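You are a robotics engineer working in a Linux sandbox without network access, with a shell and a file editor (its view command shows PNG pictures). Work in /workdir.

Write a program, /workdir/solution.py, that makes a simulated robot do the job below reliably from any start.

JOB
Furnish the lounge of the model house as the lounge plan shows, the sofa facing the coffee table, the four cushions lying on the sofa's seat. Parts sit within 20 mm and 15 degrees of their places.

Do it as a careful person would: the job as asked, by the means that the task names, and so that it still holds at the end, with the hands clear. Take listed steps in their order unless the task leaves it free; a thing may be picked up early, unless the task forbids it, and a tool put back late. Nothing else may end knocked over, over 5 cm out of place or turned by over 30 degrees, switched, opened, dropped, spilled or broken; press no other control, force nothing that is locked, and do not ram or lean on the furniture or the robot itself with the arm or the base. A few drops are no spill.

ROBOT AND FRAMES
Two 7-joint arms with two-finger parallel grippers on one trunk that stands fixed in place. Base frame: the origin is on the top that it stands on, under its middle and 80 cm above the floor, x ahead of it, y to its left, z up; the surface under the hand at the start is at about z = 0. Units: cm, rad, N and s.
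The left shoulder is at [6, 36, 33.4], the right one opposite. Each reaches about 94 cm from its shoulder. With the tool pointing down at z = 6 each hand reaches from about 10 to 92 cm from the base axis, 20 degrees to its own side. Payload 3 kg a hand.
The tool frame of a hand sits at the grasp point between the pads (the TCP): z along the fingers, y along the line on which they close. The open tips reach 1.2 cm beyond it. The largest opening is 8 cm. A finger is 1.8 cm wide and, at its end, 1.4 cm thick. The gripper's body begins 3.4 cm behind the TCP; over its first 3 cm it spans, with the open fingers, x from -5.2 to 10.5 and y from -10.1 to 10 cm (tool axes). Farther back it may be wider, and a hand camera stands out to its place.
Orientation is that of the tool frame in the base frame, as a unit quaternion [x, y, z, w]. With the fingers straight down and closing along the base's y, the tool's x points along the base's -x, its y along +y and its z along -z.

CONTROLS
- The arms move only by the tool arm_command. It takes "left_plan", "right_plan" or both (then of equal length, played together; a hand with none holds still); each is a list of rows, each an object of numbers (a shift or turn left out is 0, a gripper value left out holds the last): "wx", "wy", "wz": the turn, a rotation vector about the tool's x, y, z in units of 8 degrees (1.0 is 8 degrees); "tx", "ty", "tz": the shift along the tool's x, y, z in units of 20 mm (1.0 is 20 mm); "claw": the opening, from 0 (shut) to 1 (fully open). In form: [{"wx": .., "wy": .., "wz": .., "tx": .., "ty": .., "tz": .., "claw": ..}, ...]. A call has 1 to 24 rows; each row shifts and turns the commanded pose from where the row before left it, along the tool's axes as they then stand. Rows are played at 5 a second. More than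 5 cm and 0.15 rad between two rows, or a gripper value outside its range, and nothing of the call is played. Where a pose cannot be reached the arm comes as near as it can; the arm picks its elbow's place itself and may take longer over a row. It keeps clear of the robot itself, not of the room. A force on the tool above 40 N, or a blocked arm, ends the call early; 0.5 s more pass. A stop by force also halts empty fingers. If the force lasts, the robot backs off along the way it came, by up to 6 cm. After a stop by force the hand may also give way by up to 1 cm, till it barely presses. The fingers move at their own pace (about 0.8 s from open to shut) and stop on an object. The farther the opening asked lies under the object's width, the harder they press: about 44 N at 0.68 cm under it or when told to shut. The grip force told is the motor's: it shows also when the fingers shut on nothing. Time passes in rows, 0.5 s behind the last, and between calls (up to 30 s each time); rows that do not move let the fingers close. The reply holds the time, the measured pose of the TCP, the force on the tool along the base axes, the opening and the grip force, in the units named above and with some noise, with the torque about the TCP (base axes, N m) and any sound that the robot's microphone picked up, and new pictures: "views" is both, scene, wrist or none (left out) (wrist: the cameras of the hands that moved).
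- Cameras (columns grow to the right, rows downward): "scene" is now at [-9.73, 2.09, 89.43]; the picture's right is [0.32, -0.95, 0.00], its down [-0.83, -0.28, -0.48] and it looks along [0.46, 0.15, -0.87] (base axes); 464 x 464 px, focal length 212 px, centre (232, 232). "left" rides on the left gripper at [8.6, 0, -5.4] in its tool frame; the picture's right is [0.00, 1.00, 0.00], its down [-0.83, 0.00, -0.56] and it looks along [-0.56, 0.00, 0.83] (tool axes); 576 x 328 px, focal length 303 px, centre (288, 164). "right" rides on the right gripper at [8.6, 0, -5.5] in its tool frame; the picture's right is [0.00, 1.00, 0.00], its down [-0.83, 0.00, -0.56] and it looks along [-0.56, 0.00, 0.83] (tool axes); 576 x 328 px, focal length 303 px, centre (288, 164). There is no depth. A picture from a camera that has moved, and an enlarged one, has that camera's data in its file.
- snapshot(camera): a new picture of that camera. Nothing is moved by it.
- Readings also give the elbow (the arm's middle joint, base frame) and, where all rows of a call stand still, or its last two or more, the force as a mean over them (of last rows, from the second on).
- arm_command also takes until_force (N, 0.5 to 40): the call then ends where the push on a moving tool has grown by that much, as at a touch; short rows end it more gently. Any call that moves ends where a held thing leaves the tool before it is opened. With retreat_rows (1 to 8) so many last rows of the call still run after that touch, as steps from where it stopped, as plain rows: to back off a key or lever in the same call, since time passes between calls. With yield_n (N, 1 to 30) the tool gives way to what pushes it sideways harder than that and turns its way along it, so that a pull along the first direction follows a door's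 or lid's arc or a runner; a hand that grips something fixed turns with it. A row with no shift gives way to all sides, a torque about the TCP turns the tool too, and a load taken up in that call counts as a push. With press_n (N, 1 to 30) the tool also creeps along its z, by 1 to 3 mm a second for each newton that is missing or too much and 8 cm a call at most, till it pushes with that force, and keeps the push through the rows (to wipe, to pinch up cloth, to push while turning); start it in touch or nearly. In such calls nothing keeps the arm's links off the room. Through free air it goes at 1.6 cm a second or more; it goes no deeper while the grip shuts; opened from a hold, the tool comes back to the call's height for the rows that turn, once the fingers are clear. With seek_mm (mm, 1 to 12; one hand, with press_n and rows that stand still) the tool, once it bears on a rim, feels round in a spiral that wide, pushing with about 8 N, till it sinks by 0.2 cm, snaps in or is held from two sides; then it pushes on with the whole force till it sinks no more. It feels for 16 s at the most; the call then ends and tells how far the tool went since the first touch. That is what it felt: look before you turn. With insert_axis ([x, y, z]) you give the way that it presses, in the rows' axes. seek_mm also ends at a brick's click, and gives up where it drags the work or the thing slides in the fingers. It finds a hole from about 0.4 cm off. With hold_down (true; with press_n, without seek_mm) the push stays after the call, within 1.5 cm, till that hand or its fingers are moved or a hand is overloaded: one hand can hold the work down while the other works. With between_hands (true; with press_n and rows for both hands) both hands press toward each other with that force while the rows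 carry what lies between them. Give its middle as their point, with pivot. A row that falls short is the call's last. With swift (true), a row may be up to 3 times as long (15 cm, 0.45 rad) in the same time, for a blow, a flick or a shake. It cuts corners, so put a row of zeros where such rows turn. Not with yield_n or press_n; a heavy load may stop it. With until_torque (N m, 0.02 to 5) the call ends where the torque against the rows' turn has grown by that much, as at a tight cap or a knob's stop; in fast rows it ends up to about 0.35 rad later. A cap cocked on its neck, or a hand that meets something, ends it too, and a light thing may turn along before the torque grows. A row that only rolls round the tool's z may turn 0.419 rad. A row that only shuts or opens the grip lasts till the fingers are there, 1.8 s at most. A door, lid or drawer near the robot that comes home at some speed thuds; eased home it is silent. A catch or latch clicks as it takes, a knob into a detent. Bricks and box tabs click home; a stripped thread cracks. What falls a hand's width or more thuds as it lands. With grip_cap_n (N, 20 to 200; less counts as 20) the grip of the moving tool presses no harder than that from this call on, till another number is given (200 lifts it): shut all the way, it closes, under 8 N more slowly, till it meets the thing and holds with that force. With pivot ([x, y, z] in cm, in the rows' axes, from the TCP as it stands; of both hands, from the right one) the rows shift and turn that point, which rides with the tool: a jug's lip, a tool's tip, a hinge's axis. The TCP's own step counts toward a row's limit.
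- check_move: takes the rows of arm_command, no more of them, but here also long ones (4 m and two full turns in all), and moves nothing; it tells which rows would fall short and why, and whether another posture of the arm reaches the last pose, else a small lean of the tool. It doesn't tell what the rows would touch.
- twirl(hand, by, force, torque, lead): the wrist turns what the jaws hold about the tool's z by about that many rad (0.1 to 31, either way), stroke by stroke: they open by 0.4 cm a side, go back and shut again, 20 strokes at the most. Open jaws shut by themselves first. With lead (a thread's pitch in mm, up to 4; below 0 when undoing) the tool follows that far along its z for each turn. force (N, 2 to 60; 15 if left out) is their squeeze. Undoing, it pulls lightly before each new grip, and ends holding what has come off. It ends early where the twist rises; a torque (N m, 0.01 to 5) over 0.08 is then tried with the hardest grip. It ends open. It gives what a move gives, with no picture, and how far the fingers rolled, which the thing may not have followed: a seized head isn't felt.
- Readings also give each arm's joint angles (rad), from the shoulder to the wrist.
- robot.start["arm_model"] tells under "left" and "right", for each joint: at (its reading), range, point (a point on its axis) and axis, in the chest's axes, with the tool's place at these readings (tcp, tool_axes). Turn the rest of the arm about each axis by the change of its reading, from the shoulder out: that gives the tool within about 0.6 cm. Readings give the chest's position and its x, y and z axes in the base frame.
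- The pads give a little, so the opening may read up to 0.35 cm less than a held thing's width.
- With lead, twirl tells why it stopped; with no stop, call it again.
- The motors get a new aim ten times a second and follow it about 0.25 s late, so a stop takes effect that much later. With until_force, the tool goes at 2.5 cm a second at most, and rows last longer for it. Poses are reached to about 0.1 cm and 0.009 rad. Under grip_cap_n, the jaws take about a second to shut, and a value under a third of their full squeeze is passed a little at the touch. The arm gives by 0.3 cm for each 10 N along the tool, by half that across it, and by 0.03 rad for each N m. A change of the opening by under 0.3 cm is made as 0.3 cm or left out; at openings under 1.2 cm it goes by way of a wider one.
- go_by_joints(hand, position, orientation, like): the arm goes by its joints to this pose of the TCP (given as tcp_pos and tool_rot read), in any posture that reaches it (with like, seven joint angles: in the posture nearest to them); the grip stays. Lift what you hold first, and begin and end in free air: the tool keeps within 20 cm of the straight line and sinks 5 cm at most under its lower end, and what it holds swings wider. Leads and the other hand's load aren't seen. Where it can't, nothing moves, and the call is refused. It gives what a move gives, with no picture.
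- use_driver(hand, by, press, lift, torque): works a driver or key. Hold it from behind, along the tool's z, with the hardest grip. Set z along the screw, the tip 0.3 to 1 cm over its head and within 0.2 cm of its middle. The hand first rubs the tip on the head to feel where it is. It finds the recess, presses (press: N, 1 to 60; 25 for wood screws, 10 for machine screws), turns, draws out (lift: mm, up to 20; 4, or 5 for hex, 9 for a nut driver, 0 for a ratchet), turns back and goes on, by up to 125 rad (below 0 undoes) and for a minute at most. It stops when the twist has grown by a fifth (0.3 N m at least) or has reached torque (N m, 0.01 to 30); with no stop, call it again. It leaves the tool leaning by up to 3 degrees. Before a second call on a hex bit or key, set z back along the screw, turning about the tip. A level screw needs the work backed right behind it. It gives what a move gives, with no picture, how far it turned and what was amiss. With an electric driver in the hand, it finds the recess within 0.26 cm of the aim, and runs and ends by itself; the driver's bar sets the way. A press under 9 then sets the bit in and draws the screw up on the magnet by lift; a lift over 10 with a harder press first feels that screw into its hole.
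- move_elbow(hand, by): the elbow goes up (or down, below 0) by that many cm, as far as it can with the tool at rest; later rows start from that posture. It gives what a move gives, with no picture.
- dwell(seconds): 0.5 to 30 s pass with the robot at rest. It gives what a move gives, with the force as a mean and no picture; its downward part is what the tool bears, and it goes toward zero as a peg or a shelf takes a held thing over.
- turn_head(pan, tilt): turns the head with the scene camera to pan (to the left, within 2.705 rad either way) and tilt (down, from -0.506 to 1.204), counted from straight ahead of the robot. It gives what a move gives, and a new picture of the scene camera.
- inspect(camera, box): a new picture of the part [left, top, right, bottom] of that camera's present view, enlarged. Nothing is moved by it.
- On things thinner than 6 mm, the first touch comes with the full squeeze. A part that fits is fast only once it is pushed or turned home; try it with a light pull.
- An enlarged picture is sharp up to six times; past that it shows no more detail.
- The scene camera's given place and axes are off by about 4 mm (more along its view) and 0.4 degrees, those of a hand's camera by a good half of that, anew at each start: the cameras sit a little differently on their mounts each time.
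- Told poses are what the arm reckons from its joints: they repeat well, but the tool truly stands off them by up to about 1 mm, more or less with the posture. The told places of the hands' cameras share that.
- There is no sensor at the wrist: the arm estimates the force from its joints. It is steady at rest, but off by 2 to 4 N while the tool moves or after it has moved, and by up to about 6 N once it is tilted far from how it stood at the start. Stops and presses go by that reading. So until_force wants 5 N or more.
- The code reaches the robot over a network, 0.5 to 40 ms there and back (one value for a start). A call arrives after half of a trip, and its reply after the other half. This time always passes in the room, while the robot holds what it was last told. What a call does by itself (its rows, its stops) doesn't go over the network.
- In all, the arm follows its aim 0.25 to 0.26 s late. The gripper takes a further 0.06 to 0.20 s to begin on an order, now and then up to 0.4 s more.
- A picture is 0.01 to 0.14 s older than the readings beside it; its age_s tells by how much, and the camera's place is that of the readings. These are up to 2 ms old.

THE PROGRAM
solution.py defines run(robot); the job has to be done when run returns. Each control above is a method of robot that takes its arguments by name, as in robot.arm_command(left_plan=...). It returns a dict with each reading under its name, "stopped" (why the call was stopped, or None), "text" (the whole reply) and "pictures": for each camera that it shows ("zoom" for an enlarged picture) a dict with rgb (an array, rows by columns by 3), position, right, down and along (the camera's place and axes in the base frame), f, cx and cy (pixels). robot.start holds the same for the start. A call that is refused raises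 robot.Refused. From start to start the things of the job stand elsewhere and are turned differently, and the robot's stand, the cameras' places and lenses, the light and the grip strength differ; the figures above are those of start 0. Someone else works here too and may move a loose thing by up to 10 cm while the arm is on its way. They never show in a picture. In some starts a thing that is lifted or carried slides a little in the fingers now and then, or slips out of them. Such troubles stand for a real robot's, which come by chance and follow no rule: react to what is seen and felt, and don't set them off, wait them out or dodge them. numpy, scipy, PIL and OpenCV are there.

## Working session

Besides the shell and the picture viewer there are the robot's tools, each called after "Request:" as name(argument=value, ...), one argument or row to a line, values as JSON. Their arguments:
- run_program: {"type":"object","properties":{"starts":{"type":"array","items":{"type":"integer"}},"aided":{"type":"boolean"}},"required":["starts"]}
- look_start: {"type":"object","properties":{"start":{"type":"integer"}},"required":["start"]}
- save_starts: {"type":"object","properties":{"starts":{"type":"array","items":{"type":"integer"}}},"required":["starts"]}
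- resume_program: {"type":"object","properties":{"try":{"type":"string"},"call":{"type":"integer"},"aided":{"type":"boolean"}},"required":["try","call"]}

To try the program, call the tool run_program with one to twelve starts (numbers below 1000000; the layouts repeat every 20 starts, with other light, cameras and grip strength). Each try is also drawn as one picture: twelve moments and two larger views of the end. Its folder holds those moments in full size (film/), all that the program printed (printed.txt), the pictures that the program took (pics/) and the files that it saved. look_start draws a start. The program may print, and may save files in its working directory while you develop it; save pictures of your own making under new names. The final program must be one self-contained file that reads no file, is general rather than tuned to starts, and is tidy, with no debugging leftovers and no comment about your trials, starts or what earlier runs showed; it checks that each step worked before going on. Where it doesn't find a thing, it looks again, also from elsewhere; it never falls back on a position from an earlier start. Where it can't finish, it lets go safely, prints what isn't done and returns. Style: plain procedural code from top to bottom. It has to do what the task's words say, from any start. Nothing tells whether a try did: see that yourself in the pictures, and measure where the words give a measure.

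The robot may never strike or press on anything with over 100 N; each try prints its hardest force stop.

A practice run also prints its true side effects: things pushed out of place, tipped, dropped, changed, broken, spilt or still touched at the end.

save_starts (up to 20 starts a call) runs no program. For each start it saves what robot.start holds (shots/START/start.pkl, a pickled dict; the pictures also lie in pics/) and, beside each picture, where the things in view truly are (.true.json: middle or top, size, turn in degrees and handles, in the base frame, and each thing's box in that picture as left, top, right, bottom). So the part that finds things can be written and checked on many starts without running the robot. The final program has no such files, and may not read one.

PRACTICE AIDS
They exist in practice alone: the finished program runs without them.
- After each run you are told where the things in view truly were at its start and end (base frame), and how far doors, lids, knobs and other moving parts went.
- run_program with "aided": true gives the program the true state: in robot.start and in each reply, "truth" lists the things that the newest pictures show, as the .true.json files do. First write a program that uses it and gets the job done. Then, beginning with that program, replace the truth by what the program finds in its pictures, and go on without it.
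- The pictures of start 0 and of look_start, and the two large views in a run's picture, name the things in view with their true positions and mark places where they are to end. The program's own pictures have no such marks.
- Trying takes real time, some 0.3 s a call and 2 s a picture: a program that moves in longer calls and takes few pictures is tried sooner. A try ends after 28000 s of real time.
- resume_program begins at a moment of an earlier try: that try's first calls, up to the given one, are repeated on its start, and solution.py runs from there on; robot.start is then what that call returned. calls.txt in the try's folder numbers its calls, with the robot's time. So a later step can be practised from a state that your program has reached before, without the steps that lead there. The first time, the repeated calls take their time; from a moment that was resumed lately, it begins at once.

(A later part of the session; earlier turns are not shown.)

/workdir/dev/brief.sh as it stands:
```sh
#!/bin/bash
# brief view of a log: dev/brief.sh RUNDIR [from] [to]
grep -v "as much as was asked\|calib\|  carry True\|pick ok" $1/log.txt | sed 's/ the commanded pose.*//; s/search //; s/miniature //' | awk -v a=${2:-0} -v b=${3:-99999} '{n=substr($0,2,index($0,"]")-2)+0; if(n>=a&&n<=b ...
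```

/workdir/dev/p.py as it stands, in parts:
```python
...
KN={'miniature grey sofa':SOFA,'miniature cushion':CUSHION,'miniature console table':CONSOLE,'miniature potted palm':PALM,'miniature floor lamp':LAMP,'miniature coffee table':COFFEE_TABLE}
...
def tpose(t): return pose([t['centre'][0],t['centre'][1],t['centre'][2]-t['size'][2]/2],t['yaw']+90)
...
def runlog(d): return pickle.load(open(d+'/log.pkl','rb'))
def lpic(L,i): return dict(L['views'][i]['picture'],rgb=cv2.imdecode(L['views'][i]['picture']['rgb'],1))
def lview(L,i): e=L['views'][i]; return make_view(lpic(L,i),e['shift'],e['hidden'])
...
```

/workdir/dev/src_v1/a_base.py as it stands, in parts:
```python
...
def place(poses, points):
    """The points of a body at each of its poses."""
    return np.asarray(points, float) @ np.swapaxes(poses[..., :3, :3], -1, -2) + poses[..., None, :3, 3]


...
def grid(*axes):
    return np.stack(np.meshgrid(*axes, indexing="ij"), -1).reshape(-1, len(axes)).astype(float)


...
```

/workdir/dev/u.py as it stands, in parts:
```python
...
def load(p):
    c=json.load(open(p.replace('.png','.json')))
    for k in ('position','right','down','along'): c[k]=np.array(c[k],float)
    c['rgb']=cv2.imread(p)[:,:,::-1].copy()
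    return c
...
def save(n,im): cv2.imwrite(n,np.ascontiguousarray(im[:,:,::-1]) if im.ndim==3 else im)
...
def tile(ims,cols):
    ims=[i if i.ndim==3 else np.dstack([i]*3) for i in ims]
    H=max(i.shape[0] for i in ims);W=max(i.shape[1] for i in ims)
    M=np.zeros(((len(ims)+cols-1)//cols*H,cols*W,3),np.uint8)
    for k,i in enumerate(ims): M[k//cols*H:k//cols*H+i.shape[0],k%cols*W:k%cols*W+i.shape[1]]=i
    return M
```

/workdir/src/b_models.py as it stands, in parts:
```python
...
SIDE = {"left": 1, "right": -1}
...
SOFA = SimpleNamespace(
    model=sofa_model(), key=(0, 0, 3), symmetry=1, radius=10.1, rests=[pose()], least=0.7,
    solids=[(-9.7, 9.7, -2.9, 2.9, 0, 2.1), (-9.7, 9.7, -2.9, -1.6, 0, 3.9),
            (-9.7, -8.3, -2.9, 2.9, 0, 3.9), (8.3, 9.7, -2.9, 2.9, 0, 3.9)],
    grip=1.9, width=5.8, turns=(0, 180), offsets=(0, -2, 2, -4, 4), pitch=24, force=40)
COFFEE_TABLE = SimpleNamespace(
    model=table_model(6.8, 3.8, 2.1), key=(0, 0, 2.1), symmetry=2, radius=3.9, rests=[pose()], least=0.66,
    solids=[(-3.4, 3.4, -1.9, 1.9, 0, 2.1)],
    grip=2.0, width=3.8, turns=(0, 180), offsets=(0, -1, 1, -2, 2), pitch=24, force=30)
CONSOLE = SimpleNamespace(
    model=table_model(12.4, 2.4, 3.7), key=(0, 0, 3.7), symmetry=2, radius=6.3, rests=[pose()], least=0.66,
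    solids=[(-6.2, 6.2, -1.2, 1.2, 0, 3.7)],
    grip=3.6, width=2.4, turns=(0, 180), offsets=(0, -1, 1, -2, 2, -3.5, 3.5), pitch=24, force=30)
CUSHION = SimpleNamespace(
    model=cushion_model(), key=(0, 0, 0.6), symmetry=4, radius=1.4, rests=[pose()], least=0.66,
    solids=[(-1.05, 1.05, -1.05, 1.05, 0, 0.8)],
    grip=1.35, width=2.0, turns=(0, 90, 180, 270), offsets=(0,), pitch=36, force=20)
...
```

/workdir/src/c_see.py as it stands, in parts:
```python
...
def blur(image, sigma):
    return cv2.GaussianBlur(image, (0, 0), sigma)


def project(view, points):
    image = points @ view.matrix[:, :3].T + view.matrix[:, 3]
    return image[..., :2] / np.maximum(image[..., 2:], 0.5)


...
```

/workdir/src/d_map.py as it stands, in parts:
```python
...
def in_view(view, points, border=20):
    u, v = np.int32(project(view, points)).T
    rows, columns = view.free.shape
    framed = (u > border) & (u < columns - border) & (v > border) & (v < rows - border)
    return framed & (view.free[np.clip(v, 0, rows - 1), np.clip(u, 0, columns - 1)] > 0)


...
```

```bash
cd /workdir && cat > /tmp/a.py <<'E'
exec(open('dev/p.py').read())
L=runlog('runs/015_start4')
ims=[lpic(L,i)['rgb'] for i in (4,5,8,9)]
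save('v/a.png',cv2.resize(tile(ims,2),None,fx=1.5,fy=1.5,interpolation=cv2.INTER_CUBIC))
for t in L['views'][4]['truth']: print(t)
E
python3 /tmp/a.py
```

```text
{'name': 'miniature grey sofa', 'centre': [30.0, 28.0, 3.2], 'size': [5.8, 19.4, 3.9], 'yaw': 0.0, 'tilt': 0, 'foot_top_z': [1.2, 5.2]}
{'name': 'miniature cushion', 'centre': [19.3, -14.8, 0.4], 'size': [2.1, 2.1, 0.8], 'yaw': 176.0, 'tilt': 0, 'foot_top_z': [0.0, 0.8]}
{'name': 'miniature cushion', 'centre': [39.1, -30.5, 0.4], 'size': [2.1, 2.1, 0.8], 'yaw': -10.0, 'tilt': 0, 'foot_top_z': [0.0, 0.8]}
{'name': 'miniature cushion', 'centre': [25.0, -17.0, 0.4], 'size': [2.1, 2.1, 0.8], 'yaw': -71.0, 'tilt': 0, 'foot_top_z': [0.0, 0.8]}
{'name': 'miniature console table', 'centre': [35.0, -16.2, 1.9], 'size': [2.4, 12.4, 3.7], 'yaw': -92.0, 'tilt': 0, 'foot_top_z': [0.0, 3.7]}
{'name': 'miniature potted palm', 'centre': [20.2, -23.6, 1.1], 'size': [2.1, 1.7, 2.1], 'yaw': -80.0, 'tilt': 0, 'foot_top_z': [0.0, 2.1]}
{'name': 'miniature floor lamp', 'centre': [42.4, -25.6, 4.2], 'size': [2.2, 2.2, 8.3], 'yaw': 79.0, 'tilt': 0, 'foot_top_z': [0.0, 8.3]}
{'name': 'miniature coffee table', 'centre': [35.1, -21.5, 1.1], 'size': [3.8, 6.8, 2.1], 'yaw': -90.0, 'tilt': 0, 'foot_top_z': [0.0, 2.1]}
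{'name': 'miniature armchair', 'centre': [48.0, -24.5, 1.8], 'size': [4.6, 5.4, 3.6], 'yaw': -10.0, 'tilt': 0, 'foot_top_z': [0.0, 3.6]}
{'name': 'miniature armchair', 'centre': [47.5, -16.5, 1.8], 'size': [4.6, 5.4, 3.6], 'yaw': 5.0, 'tilt': 0, 'foot_top_z': [0.0, 3.6]}
{'name': 'floor veneer strip', 'centre': [52.0, -32.5, 0.1], 'size': [11.0, 2.1, 0.2], 'yaw': 0.0, 'tilt': 0, 'foot_top_z': [0.0, 0.2]}
{'name': 'miniature vase', 'centre': [33.5, -27.0, 0.9], 'size': [1.0, 1.0, 1.7], 'yaw': -90.0, 'tilt': 0, 'foot_top_z': [0.0, 1.7]}
{'name': 'floor veneer strip', 'centre': [52.0, -35.7, 0.1], 'size': [11.0, 2.1, 0.2], 'yaw': 2.0, 'tilt': 0, 'foot_top_z': [0.0, 0.2]}
{'name': 'miniature fruit bowl', 'centre': [33.5, -30.5, 0.4], 'size': [1.8, 1.8, 0.8], 'yaw': -90.0, 'tilt': 0, 'foot_top_z': [0.0, 0.8]}
{'name': 'keep box lid', 'centre': [65.5, -35.0, 5.9], 'handles': [[58.8, -35.0, 5.9]], 'moves': 'turns', 'axis': [0.0, 1.0, 0.0], 'pivot': [72.1, -35.0, 5.5], 'now': -0.0, 'shut_open': [0.0, 105.0]}
{'name': 'miniature rug', 'centre': [62.4, -18.8, 0.1], 'corners': [[69.3, -14.2, 0.1], [55.4, -13.4, 0.1], [55.3, -23.2, 0.1], [69.2, -24.0, 0.1]], 'top_z': 0.3, 'own_corners': [[55.4, -13.4, 0.1], [55.3, -23.2, 0.1], [69.2, -24.0, 0.1], [69.3, -14.2, 0.1]], 'lies_open': 1.0}
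```

View /workdir/v/a.png

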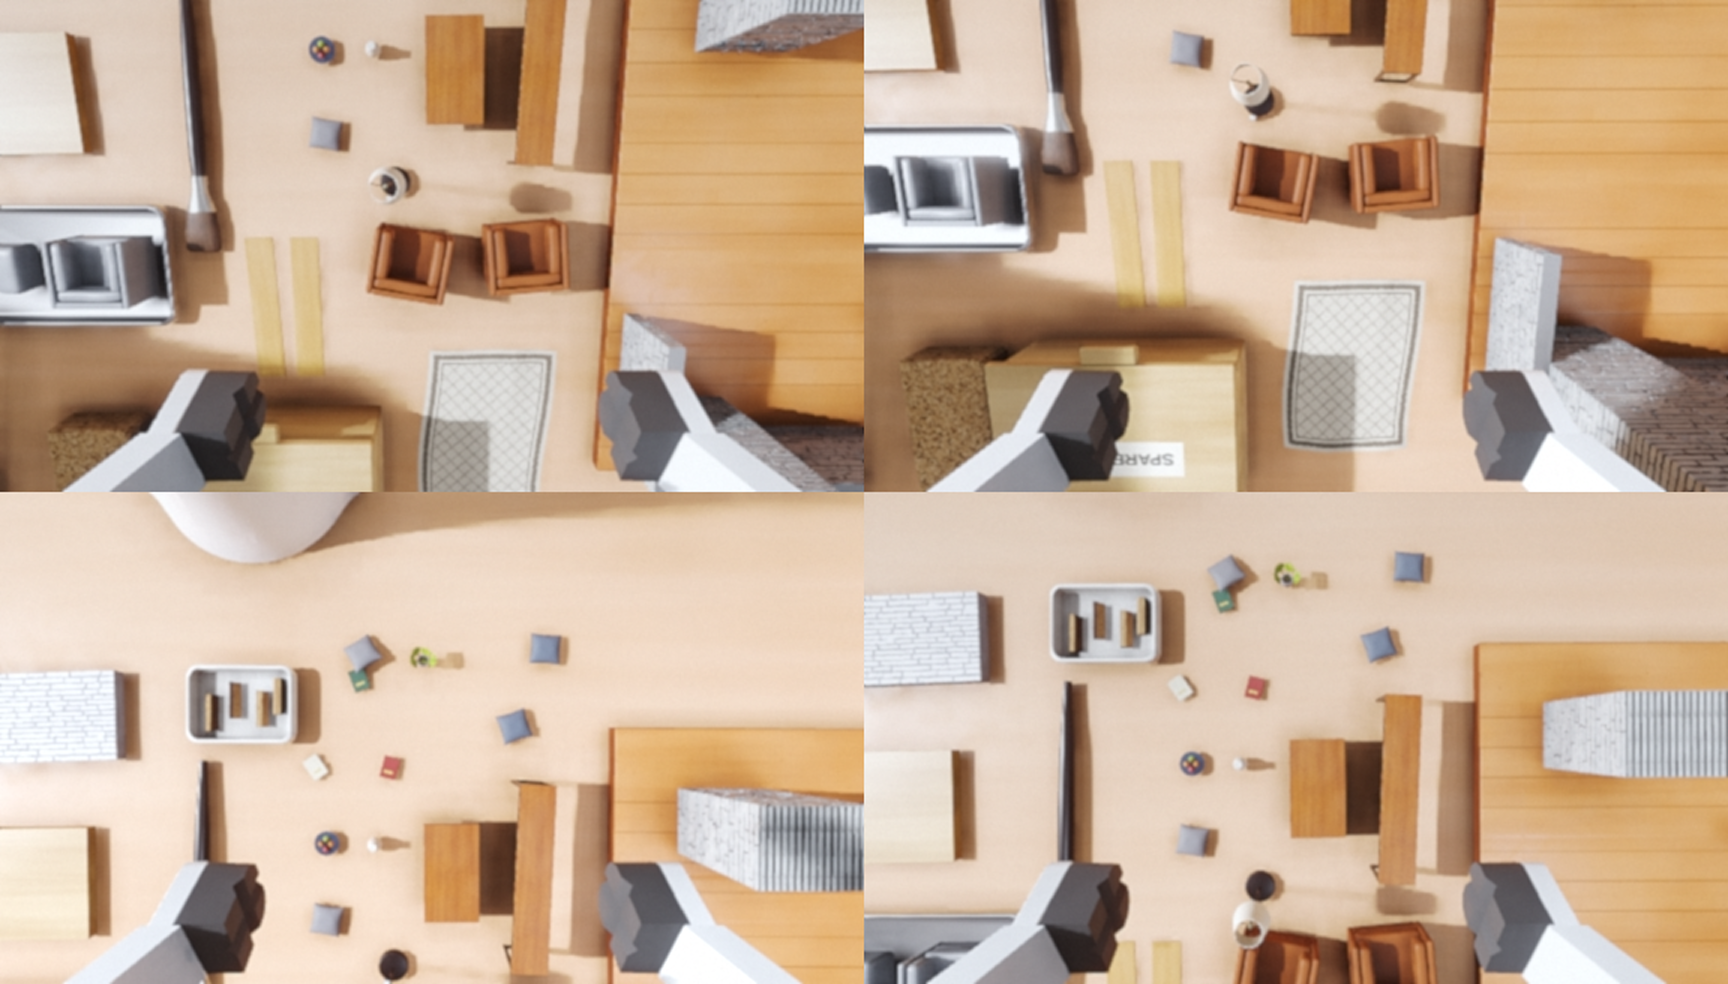

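```bash
cd /workdir && cat > dev/col3.py <<'E'
exec(open('dev/p.py').read())
rows=[]
for d in ['runs/012_start1']+sorted(glob.glob('runs/015_*')):
    L=runlog(d); s=int(d.split('start')[1]); H=L['house']
    for i,e in enumerate(L['views']):
        if not e['hidden']: continue
        v=lview(L,i); rgb=lpic(L,i)['rgb'].astype(float)
        hand=min(SIDE,key=lambda h:np.linalg.norm(np.array(e['readings'][h+'_tcp_pos'])-v.eye))
        m=rgb.reshape(-1,3).mean(0)
        # bench colour
        g=place(H,grid(np.arange(-32,12,.7),np.arange(-62,-38,.7),[0])); g=g[in_view(v,g,8)]
        def col(P):
            u=np.int32(project(v,P)); return np.median(rgb[u[:,1],u[:,0]],0)
        if len(g)>150: rows.append((s,hand,i,v.f,'bench',m,col(g)))
        g=place(H,grid(np.arange(-19,8,.7),np.arange(-25,10,.7),[1.2])); g=g[in_view(v,g,8)]
        if len(g)>300: rows.append((s,hand,i,v.f,'floor',m,col(g)))
        for t in e['truth']:
            k=KN.get(t['name'])
            if k in (CUSHION,SOFA,CONSOLE,COFFEE_TABLE):
                P=place(tpose(t),k.model[0][2][:,:3]*(.7,.7,1))
                if in_view(v,P,5).all(): rows.append((s,hand,i,v.f,t['name'][10:],m,col(P)))
pickle.dump(rows,open('dev/col3.pkl','wb'))
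E
python3 dev/col3.py; cat > /tmp/a.py <<'E'
import pickle,numpy as np
R=pickle.load(open('dev/col3.pkl','rb'))
def ch(c): l=np.log(c+20); return np.array([l[2]-l[0],l[1]-(l[0]+l[2])/2])
for nm in ('bench','floor','grey sofa'):
  for s in sorted({r[0] for r in R}):
    for h in ('left','right'):
        Q=[r for r in R if r[0]==s and r[1]==h and r[4]==nm]
        if len(Q)<5: continue
        o=''
        for z in (0,1):
            q=[r for r in Q if (r[3]>340)==z]
            if not q: o+=' '*62; continue
            C=np.array([ch(r[6]) for r in q]); M=np.array([ch(r[5]) for r in q])
            o+=' | n%3d tint %.2f±%.2f green %.2f±%.2f R%3.0f mean tint %.2f±%.2f'%(len(q),C[:,0].mean(),C[:,0].std(),C[:,1].mean(),C[:,1].std(),np.mean([r[6][0] for r in q]),M[:,0].mean(),M[:,0].std())
        print(nm[:5],'%2d'%s,h[0],o)
E
python3 /tmp/a.py
```

```text
Traceback (most recent call last):
  File "/workdir/dev/col3.py", line 19, in <module>
    if k in (CUSHION,SOFA,CONSOLE,COFFEE_TABLE):
       ^^^^^^^^^^^^^^^^^^^^^^^^^^^^^^^^^^^^^^^^
ValueError: operands could not be broadcast together with shapes (16,3) (27,3) 
Traceback (most recent call last):
  File "/tmp/a.py", line 2, in <module>
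    R=pickle.load(open('dev/col3.pkl','rb'))
                  ~~~~^^^^^^^^^^^^^^^^^^^^^
FileNotFoundError: [Errno 2] No such file or directory: 'dev/col3.pkl'
```

```bash
cd /workdir && sed -i 's/if k in (CUSHION,SOFA,CONSOLE,COFFEE_TABLE):/if any(k is q for q in (CUSHION,SOFA,CONSOLE,COFFEE_TABLE)):/' dev/col3.py && python3 dev/col3.py; python3 /tmp/a.py
```

```text
bench  0 l  | n 15 tint -0.25±0.05 green 0.01±0.02 R232 mean tint -0.37±0.08 | n 29 tint -0.31±0.02 green 0.03±0.00 R222 mean tint -0.37±0.05
bench  0 r                                                                | n  8 tint -0.32±0.03 green 0.02±0.01 R227 mean tint -0.36±0.05
bench  1 l  | n  5 tint -0.26±0.03 green -0.01±0.00 R221 mean tint -0.43±0.11 | n 47 tint -0.34±0.02 green 0.01±0.01 R211 mean tint -0.37±0.04
bench  1 r  | n 17 tint -0.29±0.05 green 0.05±0.02 R201 mean tint -0.36±0.08 | n 26 tint -0.32±0.05 green 0.05±0.01 R204 mean tint -0.37±0.05
bench  4 l  | n  5 tint -0.13±0.08 green 0.00±0.01 R223 mean tint -0.33±0.06 | n 33 tint -0.22±0.03 green 0.01±0.01 R205 mean tint -0.32±0.14
bench  4 r  | n 32 tint -0.19±0.02 green -0.00±0.01 R229 mean tint -0.22±0.08 | n100 tint -0.25±0.02 green 0.01±0.00 R221 mean tint -0.27±0.10
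bench  9 l  | n 80 tint -0.23±0.07 green 0.01±0.01 R222 mean tint -0.34±0.09 | n 53 tint -0.27±0.04 green 0.02±0.01 R220 mean tint -0.33±0.05
bench  9 r  | n 52 tint -0.22±0.05 green 0.01±0.01 R227 mean tint -0.31±0.02 | n 10 tint -0.32±0.10 green 0.02±0.01 R215 mean tint -0.35±0.04
bench 10 l  | n 15 tint -0.25±0.03 green 0.01±0.01 R230 mean tint -0.39±0.09 | n 29 tint -0.30±0.02 green 0.02±0.01 R224 mean tint -0.36±0.06
bench 10 r  | n  2 tint -0.29±0.05 green 0.03±0.02 R225 mean tint -0.31±0.06 | n 20 tint -0.29±0.03 green 0.03±0.01 R225 mean tint -0.37±0.05
bench 11 l  | n 14 tint -0.35±0.09 green 0.05±0.02 R200 mean tint -0.38±0.07 | n 29 tint -0.31±0.08 green 0.04±0.02 R208 mean tint -0.33±0.06
bench 11 r  | n  2 tint -0.43±0.01 green 0.05±0.00 R202 mean tint -0.41±0.04 | n 15 tint -0.30±0.03 green 0.01±0.01 R217 mean tint -0.36±0.02
bench 12 l  | n 81 tint -0.03±0.02 green 0.03±0.00 R217 mean tint -0.16±0.08 | n 61 tint -0.14±0.02 green 0.05±0.01 R199 mean tint -0.21±0.10
bench 12 r  | n158 tint -0.26±0.02 green 0.01±0.01 R224 mean tint -0.34±0.08 | n  8 tint -0.33±0.01 green 0.03±0.00 R221 mean tint -0.39±0.04
bench 16 l  | n  4 tint -0.25±0.02 green 0.01±0.00 R218 mean tint -0.42±0.09 | n 24 tint -0.23±0.02 green 0.00±0.00 R223 mean tint -0.27±0.05
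bench 16 r  | n 12 tint -0.38±0.03 green 0.03±0.01 R194 mean tint -0.45±0.09 | n  9 tint -0.31±0.03 green 0.01±0.01 R214 mean tint -0.38±0.06
bench 18 l  | n 15 tint -0.43±0.08 green 0.03±0.01 R188 mean tint -0.41±0.10 | n 38 tint -0.43±0.07 green 0.04±0.01 R191 mean tint -0.41±0.08
bench 18 r  | n  1 tint -0.31±0.00 green 0.04±0.00 R232 mean tint -0.31±0.00 | n 15 tint -0.19±0.02 green 0.02±0.01 R248 mean tint -0.23±0.02
floor  0 l  | n 21 tint -0.77±0.14 green 0.06±0.07 R162 mean tint -0.51±0.10 | n 12 tint -0.73±0.30 green 0.05±0.04 R154 mean tint -0.51±0.16
floor  1 l  | n 13 tint -0.78±0.09 green 0.07±0.04 R172 mean tint -0.53±0.11 | n 20 tint -0.84±0.17 green 0.06±0.03 R162 mean tint -0.66±0.14
floor  1 r  | n 12 tint -0.75±0.08 green 0.12±0.02 R181 mean tint -0.50±0.09 | n  2 tint -0.59±0.02 green 0.14±0.03 R122 mean tint -0.39±0.06
floor  4 l  | n 14 tint -0.59±0.19 green 0.05±0.04 R163 mean tint -0.43±0.10 | n 17 tint -0.65±0.20 green 0.04±0.04 R149 mean tint -0.50±0.15
floor  4 r  | n  8 tint -0.60±0.03 green 0.07±0.02 R205 mean tint -0.37±0.05 | n 24 tint -0.79±0.04 green 0.09±0.01 R186 mean tint -0.53±0.03
floor  9 l  | n 62 tint -0.76±0.12 green 0.06±0.03 R172 mean tint -0.48±0.08 | n 22 tint -0.83±0.16 green 0.06±0.02 R160 mean tint -0.58±0.11
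floor 10 l  | n 21 tint -0.82±0.15 green 0.06±0.07 R160 mean tint -0.56±0.11 | n 12 tint -0.80±0.30 green 0.05±0.04 R147 mean tint -0.55±0.15
floor 11 l  | n 25 tint -0.69±0.16 green 0.06±0.07 R167 mean tint -0.53±0.11 | n 49 tint -0.65±0.15 green 0.06±0.07 R179 mean tint -0.51±0.08
floor 12 l  | n113 tint -0.47±0.06 green 0.07±0.02 R189 mean tint -0.24±0.07 | n 80 tint -0.53±0.11 green 0.06±0.03 R167 mean tint -0.36±0.09
floor 12 r  | n114 tint -0.73±0.06 green 0.09±0.02 R210 mean tint -0.38±0.07 | n 52 tint -0.75±0.03 green 0.06±0.02 R187 mean tint -0.44±0.03
floor 16 l  | n 13 tint -0.74±0.05 green 0.06±0.04 R169 mean tint -0.52±0.08 | n 10 tint -0.68±0.10 green 0.05±0.04 R181 mean tint -0.49±0.11
floor 16 r  | n  9 tint -0.84±0.08 green 0.10±0.03 R175 mean tint -0.56±0.10 | n 25 tint -0.77±0.08 green 0.09±0.03 R174 mean tint -0.52±0.06
floor 18 l  | n 24 tint -0.72±0.22 green 0.05±0.06 R150 mean tint -0.53±0.09 | n 10 tint -0.60±0.32 green 0.05±0.05 R143 mean tint -0.46±0.12
grey   0 l  | n  7 tint 0.07±0.01 green 0.02±0.01 R121 mean tint -0.49±0.06 | n  4 tint 0.09±0.03 green 0.02±0.01 R 72 mean tint -0.62±0.02
grey   1 l  | n  7 tint -0.01±0.02 green 0.00±0.00 R 86 mean tint -0.51±0.07 | n  8 tint 0.02±0.02 green 0.00±0.01 R 64 mean tint -0.76±0.02
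grey   1 r  | n  7 tint 0.07±0.03 green 0.02±0.01 R104 mean tint -0.50±0.04                                                              
grey   4 l  | n  6 tint 0.16±0.03 green -0.01±0.01 R 70 mean tint -0.34±0.05 | n  8 tint 0.20±0.03 green -0.00±0.01 R 73 mean tint -0.57±0.05
grey   4 r  | n  6 tint 0.14±0.01 green -0.00±0.01 R122 mean tint -0.40±0.04 | n 24 tint 0.20±0.03 green -0.00±0.01 R 88 mean tint -0.53±0.03
grey   9 l  | n 32 tint 0.09±0.01 green 0.01±0.01 R 80 mean tint -0.47±0.06 | n 16 tint 0.09±0.01 green 0.01±0.01 R 67 mean tint -0.61±0.03
grey  10 l  | n  7 tint 0.02±0.00 green 0.02±0.00 R124 mean tint -0.53±0.07 | n  4 tint 0.04±0.02 green 0.02±0.01 R 57 mean tint -0.67±0.02
grey  11 l  | n  9 tint 0.08±0.01 green 0.02±0.01 R112 mean tint -0.48±0.10 | n 34 tint 0.08±0.01 green 0.02±0.01 R102 mean tint -0.54±0.02
grey  12 l  | n104 tint 0.30±0.02 green 0.02±0.01 R 90 mean tint -0.24±0.07 | n 52 tint 0.31±0.03 green 0.02±0.01 R 78 mean tint -0.39±0.06
grey  12 r  | n 98 tint 0.13±0.03 green -0.00±0.01 R107 mean tint -0.38±0.08 | n 36 tint 0.15±0.03 green -0.00±0.01 R109 mean tint -0.44±0.04
grey  16 l  | n  6 tint 0.13±0.02 green 0.00±0.00 R 80 mean tint -0.47±0.07 | n  4 tint 0.14±0.01 green -0.00±0.00 R 92 mean tint -0.61±0.02
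grey  16 r  | n  6 tint 0.07±0.01 green 0.01±0.00 R 96 mean tint -0.55±0.04 | n 12 tint 0.10±0.05 green -0.01±0.02 R104 mean tint -0.47±0.02
grey  18 l  | n  7 tint 0.11±0.01 green 0.02±0.01 R 94 mean tint -0.53±0.05 | n  4 tint 0.11±0.02 green 0.01±0.01 R 78 mean tint -0.57±0.03
```

```bash
cd /workdir && cat > /tmp/a.py <<'E'
exec(open('dev/p.py').read())
R=pickle.load(open('dev/col3.pkl','rb'))
def ch(c): l=np.log(c+20); return np.array([l[2]-l[0],l[1]-(l[0]+l[2])/2])
ims=[]
for d in ['runs/012_start1']+sorted(glob.glob('runs/015_*')):
    L=runlog(d); s=int(d.split('start')[1])
    for i in range(2):
        e=L['views'][i]; v=lview(L,i); rgb=lpic(L,i)['rgb']
        hand=min(SIDE,key=lambda h:np.linalg.norm(np.array(e['readings'][h+'_tcp_pos'])-v.eye))
        sofa=[ch(r[6]) for r in R if r[0]==s and r[1]==hand and r[4]=='grey sofa']
        print(s,hand,np.round(np.mean(sofa,0),2) if sofa else None, np.percentile(rgb.reshape(-1,3),[1,99.5],axis=0).tolist())
        if s in (1,12,4): ims.append(rgb)
save('v/a.png',tile(ims,2))
E
python3 /tmp/a.py
```

```text
1 left [0. 0.] [[42.0, 34.0, 23.0], [224.0, 200.0, 198.0]]
1 right [0.07 0.02] [[44.0, 35.0, 21.0], [243.0, 250.0, 248.0]]
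0 left [0.08 0.02] [[46.0, 39.0, 29.0], [250.0, 228.0, 224.0]]
0 right [0.06 0.02] [[29.0, 25.0, 17.0], [240.0, 236.0, 229.0]]
10 left [0.03 0.02] [[40.0, 32.0, 24.0], [232.0, 218.0, 217.0]]
10 right [0.04 0.03] [[25.0, 20.0, 12.0], [255.0, 252.0, 245.0]]
11 left [0.08 0.02] [[54.0, 43.0, 28.0], [245.0, 227.0, 231.0]]
11 right None [[34.0, 30.0, 23.0], [232.0, 228.0, 223.0]]
12 left [0.3  0.02] [[41.0, 42.0, 40.0], [219.0, 238.0, 255.0]]
12 right [ 0.14 -0.  ] [[54.0, 45.0, 31.0], [255.0, 255.0, 255.0]]
16 left [ 0.13 -0.  ] [[36.0, 33.0, 27.0], [223.0, 206.0, 215.0]]
16 right [ 0.09 -0.  ] [[36.0, 27.0, 17.0], [233.0, 228.0, 224.0]]
18 left [0.11 0.01] [[40.0, 33.0, 23.0], [231.0, 213.0, 212.0]]
18 right None [[37.0, 37.0, 33.0], [255.0, 255.0, 252.0]]
4 left [ 0.19 -0.01] [[32.0, 28.0, 22.0], [205.0, 191.0, 199.0]]
4 right [ 0.19 -0.  ] [[39.0, 30.0, 23.0], [238.0, 241.0, 245.0]]
9 left [0.09 0.01] [[48.0, 38.0, 27.0], [243.0, 239.0, 243.0]]
9 right None [[23.0, 21.0, 16.0], [224.0, 222.0, 217.0]]
```

View /workdir/v/a.png

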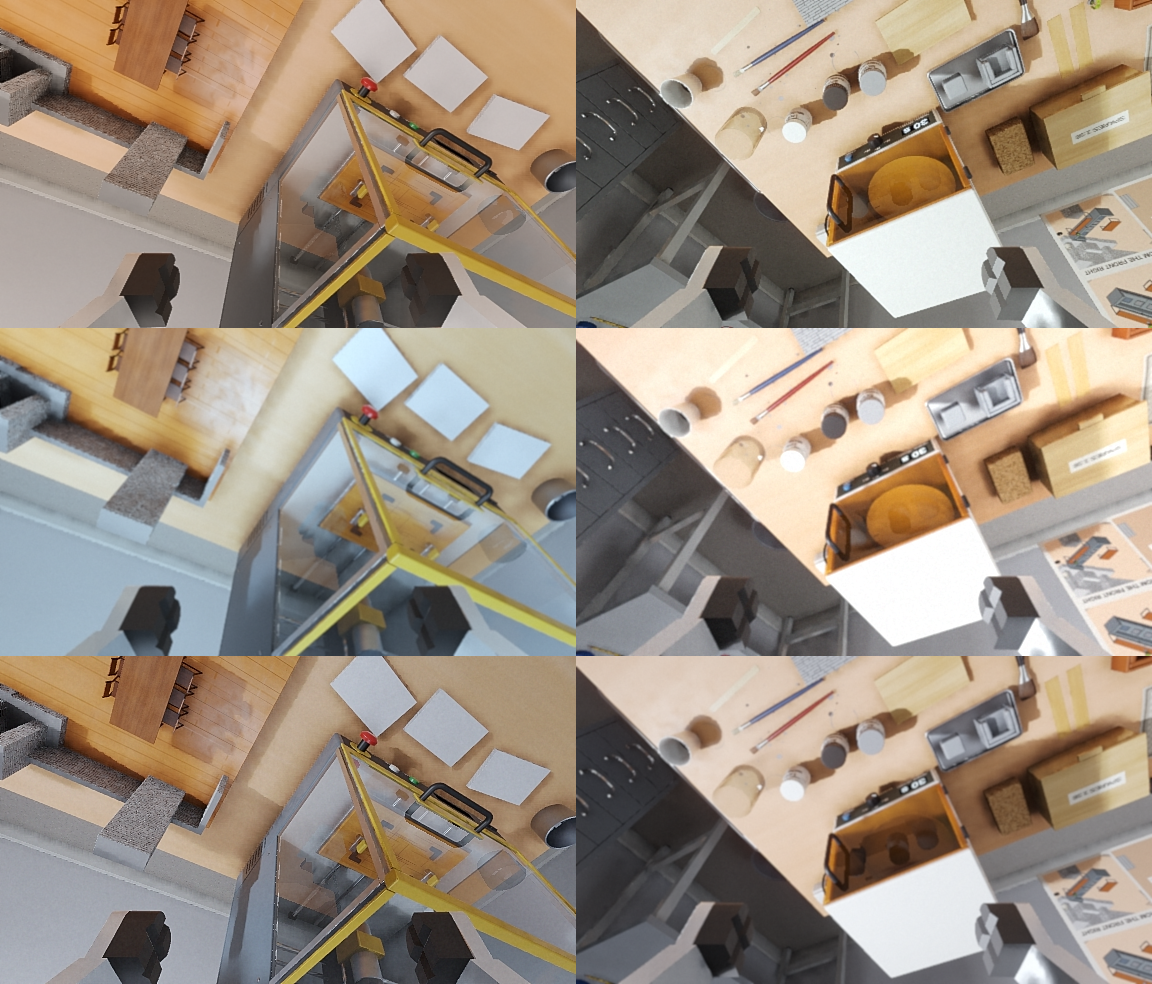

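```bash
cd /workdir && cat > /tmp/a.py <<'E'
exec(open('dev/p.py').read())
R=pickle.load(open('dev/col3.pkl','rb'))
def ch(c): l=np.log(c+20); return np.array([l[2]-l[0],l[1]-(l[0]+l[2])/2])
for d in ['runs/012_start1']+sorted(glob.glob('runs/015_*')):
    L=runlog(d); s=int(d.split('start')[1])
    for i in range(3):
        e=L['views'][i]; v=lview(L,i); rgb=lpic(L,i)['rgb']
        hand=min(SIDE,key=lambda h:np.linalg.norm(np.array(e['readings'][h+'_tcp_pos'])-v.eye))
        sofa=[ch(r[6]) for r in R if r[0]==s and r[1]==hand and r[4]=='grey sofa']
        cu=np.array([ch(r[6])[0] for r in R if r[0]==s and r[1]==hand and r[4]=='cushion'])
        l=blur(v.log,2).reshape(-1,3); l=l[(l.max(1)<np.log(250))&(l.min(1)>np.log(60))]
        t=l[:,2]-l[:,0]; g=l[:,1]-(l[:,0]+l[:,2])/2
        top=t>np.percentile(t,80)
        print(s,hand[0],'sofa',np.round(np.mean(sofa,0),2) if sofa else None,'cush',np.round(np.percentile(cu,[20,80]),2) if len(cu) else None,'pct',np.round(np.percentile(t,[80,90,95]),2),'g %.2f'%np.median(g[top]), 'd %.2f'%((np.mean(sofa,0)[0] if sofa else np.nan)-np.median(t[top])))
E
python3 /tmp/a.py
```

```text
1 l sofa [0. 0.] cush [-0.06  0.1 ] pct [-0.08 -0.06 -0.05] g -0.01 d 0.07
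1 r sofa [0.07 0.02] cush [0.02 0.16] pct [-0.04 -0.01  0.01] g 0.01 d 0.08
1 l sofa [0. 0.] cush [-0.06  0.1 ] pct [-0.23 -0.11 -0.06] g -0.01 d 0.12
0 l sofa [0.08 0.02] cush [0.   0.18] pct [-0.02 -0.    0.01] g 0.00 d 0.08
0 r sofa [0.06 0.02] cush [-0.02 -0.02] pct [-0.05 -0.02 -0.01] g 0.01 d 0.08
0 l sofa [0.08 0.02] cush [0.   0.18] pct [-0.18 -0.07 -0.01] g 0.00 d 0.15
10 l sofa [0.03 0.02] cush [-0.03  0.11] pct [-0.06 -0.04 -0.02] g 0.00 d 0.07
10 r sofa [0.04 0.03] cush [-0.02 -0.02] pct [-0.05 -0.03 -0.02] g 0.01 d 0.07
10 l sofa [0.03 0.02] cush [-0.03  0.11] pct [-0.15 -0.08 -0.04] g 0.00 d 0.11
11 l sofa [0.08 0.02] cush [0.03 0.19] pct [-0.01  0.02  0.03] g 0.01 d 0.07
11 r sofa None cush [-0.04  0.11] pct [-0.05 -0.04 -0.04] g -0.00 d nan
11 l sofa [0.08 0.02] cush [0.03 0.19] pct [-0.13 -0.04  0.02] g 0.01 d 0.12
12 l sofa [0.3  0.02] cush [0.18 0.39] pct [0.18 0.19 0.22] g 0.02 d 0.11
12 r sofa [ 0.14 -0.  ] cush [0.07 0.25] pct [0.03 0.05 0.07] g -0.01 d 0.08
12 l sofa [0.3  0.02] cush [0.18 0.39] pct [0.01 0.15 0.19] g 0.01 d 0.15
16 l sofa [ 0.13 -0.  ] cush [0.07 0.22] pct [0.03 0.04 0.05] g -0.01 d 0.09
16 r sofa [ 0.09 -0.  ] cush [0.02 0.2 ] pct [-0.04 -0.02 -0.  ] g -0.01 d 0.11
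16 l sofa [ 0.13 -0.  ] cush [0.07 0.22] pct [-0.17 -0.    0.05] g -0.01 d 0.14
18 l sofa [0.11 0.01] cush [0.05 0.23] pct [0.   0.02 0.04] g -0.00 d 0.09
18 r sofa None cush [0.03 0.16] pct [0.01 0.03 0.04] g 0.00 d nan
18 l sofa [0.11 0.01] cush [0.05 0.23] pct [-0.07 -0.01  0.03] g -0.00 d 0.12
4 l sofa [ 0.19 -0.01] cush [0.09 0.3 ] pct [0.07 0.08 0.11] g -0.01 d 0.11
4 r sofa [ 0.19 -0.  ] cush [0.08 0.3 ] pct [0.03 0.05 0.08] g -0.02 d 0.13
4 l sofa [ 0.19 -0.01] cush [0.09 0.3 ] pct [-0.1   0.03  0.08] g -0.01 d 0.16
9 l sofa [0.09 0.01] cush [-0.09  0.2 ] pct [0.   0.01 0.02] g -0.00 d 0.08
9 r sofa None cush [-0.14  0.13] pct [-0.02 -0.01  0.01] g 0.00 d nan
9 l sofa [0.09 0.01] cush [-0.09  0.2 ] pct [-0.07  0.    0.02] g -0.00 d 0.09
```

```bash
cd /workdir && grep -h -B7 -A2 "left the tool\|SOUND" runs/015_start12/log.txt | grep -v "scan\|search\|MOVED" | cut -c1-170 | head -60; grep -c "left the tool" runs/01[25]*/log.txt; grep -h "inhand" runs/015_start12/log.txt | cut -c1-100
```

```text
[189]  plan back blue cushion direct/via [4.2, 7.3] left pick [26.4, -19.4, 1.5] yaw -14 lean 0 drop [49.8, 17.1, 4.6] yaw 0 lean 0
[192]   glance back blue cushion #48 0.95 err [-0.04, 0.06, 0.18] yaw -0 lean 0/0 
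[196]   lower stop -0.02 F [-0.9, -1.0, -0.7]
[197]   pick ok w 1.95
[200]    STOP arm_command stopped in row 7 (left hand): the held thing left the tool; the commanded pose is now the measured one w [0.0, 8.01]
[200]   carry False w 0.0 at [47.6, 7.8, 7.8]
--
[403]  plan back grey cushion direct/via [0.2, 3.3] left pick [21.6, -20.3, 1.6] yaw -95 lean 0 drop [46.0, 17.0, 4.6] yaw -90 lean 0
[406]   glance back grey cushion #122 0.89 err [0.0, 0.13, 0.27] yaw -0 lean 0/0 
[410]   lower stop 0.02 F [0.2, -0.1, -0.7]
[411]   pick ok w 1.95
[412]    STOP arm_command stopped in row 3 (left hand): the held thing left the tool; the commanded pose is now the measured one w [1.05, 7.95]
[412]   carry False w 1.05 at [21.6, -20.2, 2.8]
[428]  plan back grey cushion direct/via [0.2, 3.3] left pick [21.5, -20.3, 1.6] yaw -95 lean 0 drop [46.0, 17.0, 4.6] yaw -90 lean 0
[431]   glance back grey cushion #127 0.90 err [0.0, 0.14, 0.22] yaw 0 lean 0/0 
[435]   lower stop 0.05 F [-0.5, -0.4, 0.6]
[436]   pick ok w 1.95
[437]    STOP arm_command stopped in row 3 (left hand): the held thing left the tool; the commanded pose is now the measured one w [0.9, 7.95]
[437]   carry False w 0.9 at [21.6, -20.1, 2.7]
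[453]  plan back grey cushion direct/via [0.2, 3.3] left pick [21.5, -20.3, 1.6] yaw -94 lean 0 drop [46.0, 17.0, 4.6] yaw -90 lean 0
[456]   glance back grey cushion #132 0.91 err [0.0, 0.15, 0.26] yaw 1 lean 0/0 
[460]   lower stop -0.06 F [-0.9, -0.2, -0.4]
[461]   pick ok w 1.95
[464]    STOP arm_command stopped in row 16 (left hand): the held thing left the tool; the commanded pose is now the measured one w [0.0, 7.95]
[464]    SOUND ['heard: thud']
[464]   carry False w 0.0 at [45.0, 13.7, 26.2]
--
[535]  plan front grey cushion direct/via [2.7, 5.7] left pick [23.6, -24.9, 1.6] yaw -179 lean 0 drop [42.0, 17.0, 4.6] yaw -180 lean 0
[539]   glance front grey cushion #152 0.93 err [0.14, 0.06, 0.26] yaw -1 lean 0/0 
[543]   lower stop 0.06 F [-0.1, 0.2, 0.1]
[544]   pick ok w 1.95
[545]    STOP arm_command stopped in row 3 (left hand): the held thing left the tool; the commanded pose is now the measured one w [0.0, 7.95]
[545]   carry False w 0.0 at [23.9, -24.8, 2.7]
runs/012_start1/log.txt:0
runs/015_start0/log.txt:0
runs/015_start10/log.txt:0
runs/015_start11/log.txt:0
runs/015_start12/log.txt:5
runs/015_start16/log.txt:0
runs/015_start18/log.txt:2
runs/015_start4/log.txt:0
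runs/015_start9/log.txt:0
[ 64]   inhand #21 w 2.13 expected err [-0.02, -0.01, 0.09] yaw -1 lean 0/1 | seen 0.75 err [0.02, 0
[102]   inhand #28 w 5.82 expected err [-0.24, 0.08, -0.07] yaw 0 lean 0/0 | seen 0.53 err [0.17, 0.
[137]   inhand #35 w 3.75 expected err [0.03, -0.0, -0.06] yaw 0 lean 0/0 | seen 0.48 err [-0.22, 0.
[168]   inhand #42 w 2.34 expected err [0.07, 0.01, -0.05] yaw 0 lean 0/0 | seen 0.42 err [0.15, -0.
[513]   inhand #146 w 1.95 expected err [-0.06, 0.04, 0.1] yaw 0 lean 0/0 | seen 0.73 err [0.17, 0.0
[575]   inhand #158 w 1.95 expected err [0.12, 0.1, 0.15] yaw 0 lean 0/0 | seen 0.90 err [-0.12, -0.
[612]   inhand #165 w 1.95 expected err [-0.14, 0.05, -0.16] yaw 0 lean 1/10 | seen 0.90 err [-0.28,
[645]   inhand #172 w 1.53 expected err [-0.07, 0.16, 0.17] yaw -8 lean 0/0 | seen 0.57 err [0.0, 0.
```

```bash
cd /workdir && grep -h -B5 -A9 "left the tool" runs/015_start18/log.txt | cut -c1-170 | head -40; W=150 dev/brief.sh runs/015_start9 | grep -A14 "plan front grey" | head -40
```

```text
[177]   parked left [-1.203, -0.644, 0.3, 2.297, 0.183, 1.466, -0.452]
[178]  plan back blue cushion direct/via [10.7, 7.8] right pick [27.1, 18.1, 1.4] yaw 179 lean 0 drop [45.0, 7.0, 1.4] yaw 135 lean 0
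[182]   glance back blue cushion #48 0.90 err [-0.32, 0.03, 0.04] yaw -1 lean 0/0 
[186]   lower stop 0.01 F [-0.1, -0.8, -1.5]
[187]   pick ok w 1.93
[189]    STOP arm_command stopped in row 12 (right hand): the held thing left the tool; the commanded pose is now the measured one w [7.99, 0.0]
[189]   carry False w 0.0 at [39.7, 8.8, 3.8]
[194] MOVED back blue cushion False t=271 clock 252
[205]  scan [39.7, 8.8, 3.1] 2.0 0 views [49, 50, 51, 52]
[205]    search cushion 0.90 at [38.3, 5.6, 0.1] (no truth) tint 0.16; 0.78 at [39.1, 10.3, 0.4] (no truth) tint 0.02; 0.47; 0.45; 0.32
[208]   parked right [1.58, 0.738, -2.59, 2.269, 0.361, 1.532, -0.628]
[209]  plan back blue cushion direct/via [4.6, 7.6] left pick [38.3, 5.6, 1.5] yaw -90 lean 0 drop [49.8, 57.3, 4.7] yaw 1 lean 0
[212]   glance back blue cushion #53 0.96 at [38.5, 5.6, 0.1] (no truth) 
[216]   lower stop 0.05 F [1.0, -0.9, 2.8]
[217]   pick ok w 1.93
--
[312]   parked right [0.885, -1.388, -0.771, 2.18, -0.894, 2.063, 0.7]
[313]  plan front grey cushion direct/via [1.8, 4.8] left pick [40.9, 8.0, 1.4] yaw -135 lean 0 drop [42.0, 57.2, 4.7] yaw -89 lean 0
[317]   glance front grey cushion #74 0.91 err [-0.0, -0.16, 0.02] yaw 0 lean 0/0 
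[321]   lower stop 0.09 F [0.2, 0.2, 2.0]
[322]   pick ok w 1.93
[323]    STOP arm_command stopped in row 3 (left hand): the held thing left the tool; the commanded pose is now the measured one w [0.68, 7.96]
[323]   carry False w 0.68 at [41.0, 7.8, 2.7]
[328] MOVED front grey cushion False t=458 clock 452
[339]  scan [41.0, 7.9, 1.8] 2.0 0 views [75, 76, 77, 78]
[339]    search cushion 0.87 err [-0.16, 0.02, 0.23] yaw -0 lean 0/0 tint 0.05; 0.56
[340]  plan front grey cushion direct/via [1.2, 4.2] left pick [41.5, 7.9, 1.6] yaw -135 lean 0 drop [42.0, 57.2, 4.7] yaw -89 lean 0
[344]   glance front grey cushion #79 0.95 err [0.09, 0.01, 0.23] yaw 0 lean 0/0 
[348]   lower stop -0.08 F [0.3, -1.8, 1.5]
[349]   pick ok w 1.93
[352]   carry True w 1.93 at [42.4, 57.2, 6.7]
[351]  plan front grey cushion direct/via [5.9, 9.1] left pick [16.8, 0.7, 1.8] yaw -86 lean 12 drop [36.9, 42.4, 4.8] yaw 1 lean 12
[354]   glance front grey cushion #83 0.88 err [0.04, 0.13, 0.14] yaw -2 lean 0/10 
[358]   lower stop -0.00 F [-0.5, 1.6, -1.8]
[364]   pick FAILED w 7.95
[364] MOVED front grey cushion False t=516 clock 516
[374]  scan [16.9, 0.7, 0.8] 2.0 0 views [84, 85, 86, 87]
[374]    cushion 0.21
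[384]  scan [16.9, 0.7, 0.8] 1 0 views [88, 89, 90, 91]
[384]    cushion 0.82 err [-0.11, 0.18, 0.26] yaw 1 lean 0/0 tint 0.13; 0.53; 0.49; 0.46; 0.45
[397]  scan [16.9, 0.7, 0.8] 1 90 views [92, 93, 94, 95]
[397]    cushion 0.84 err [0.06, -0.02, 0.41] yaw 0 lean 0/0 tint 0.11; 0.50; 0.47; 0.45; 0.42
[407]  scan [42.0, 2.2, 0.0] 1 0 views [96, 97, 98, 99]
[407]    cushion 0.85 err [0.13, 0.04, 0.45] yaw 1 lean 0/0 tint 0.10; 0.55; 0.52; 0.51; 0.50
[417]  scan [21.0, 2.2, 0.0] 1 0 views [100, 101, 102, 103]
[417]    cushion 0.86 err [-0.01, 0.05, 0.49] yaw 1 lean 0/0 tint 0.10; 0.55; 0.53; 0.52; 0.52
```

```bash
cd /workdir && cat > /tmp/a.py <<'E'
exec(open('dev/p.py').read())
L=runlog('runs/015_start9')
seen=set()
for i,e in enumerate(L['views']):
    for t in e['truth']:
        if t['name']=='miniature cushion':
            k=(tuple(np.round(t['centre'],0)),t['tilt'])
            if k not in seen: seen.add(k); print(i,t['centre'],t['tilt'])
ims=[lpic(L,i)['rgb'] for i in (83,79,84,88)]
print([i.shape for i in ims])
save('v/a.png',tile([cv2.resize(i,(768,438)) for i in ims],2))
E
python3 /tmp/a.py; sed -n '358,366p' runs/015_start9/calls.txt | cut -c1-200
```

```text
2 [28.8, -9.2, 0.4] 0
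2 [16.9, 0.6, 0.5] 10
2 [33.8, -10.0, 0.4] 0
2 [16.2, 8.1, 0.4] 0
63 [34.9, 1.4, 1.9] 0
64 [34.9, 1.3, 0.4] 0
70 [44.7, 42.4, 7.0] 0
71 [44.9, 42.5, 3.7] 0
77 [41.1, 42.4, 6.5] 0
78 [41.0, 42.4, 3.7] 0
84 [16.8, 1.0, 1.1] 90
125 [33.2, 42.2, 7.0] 1
126 [33.1, 42.2, 3.7] 0
[(328, 576, 3), (328, 576, 3), (328, 576, 3), (328, 576, 3)]
358 508.2 s arm_command
359 510.4 s arm_command
360 511.3 s arm_command
361 512.7 s arm_command
362 513.6 s arm_command
363 514.4 s arm_command
364 515.7 s arm_command
365 515.8 s check_move
366 520.0 s arm_command
```

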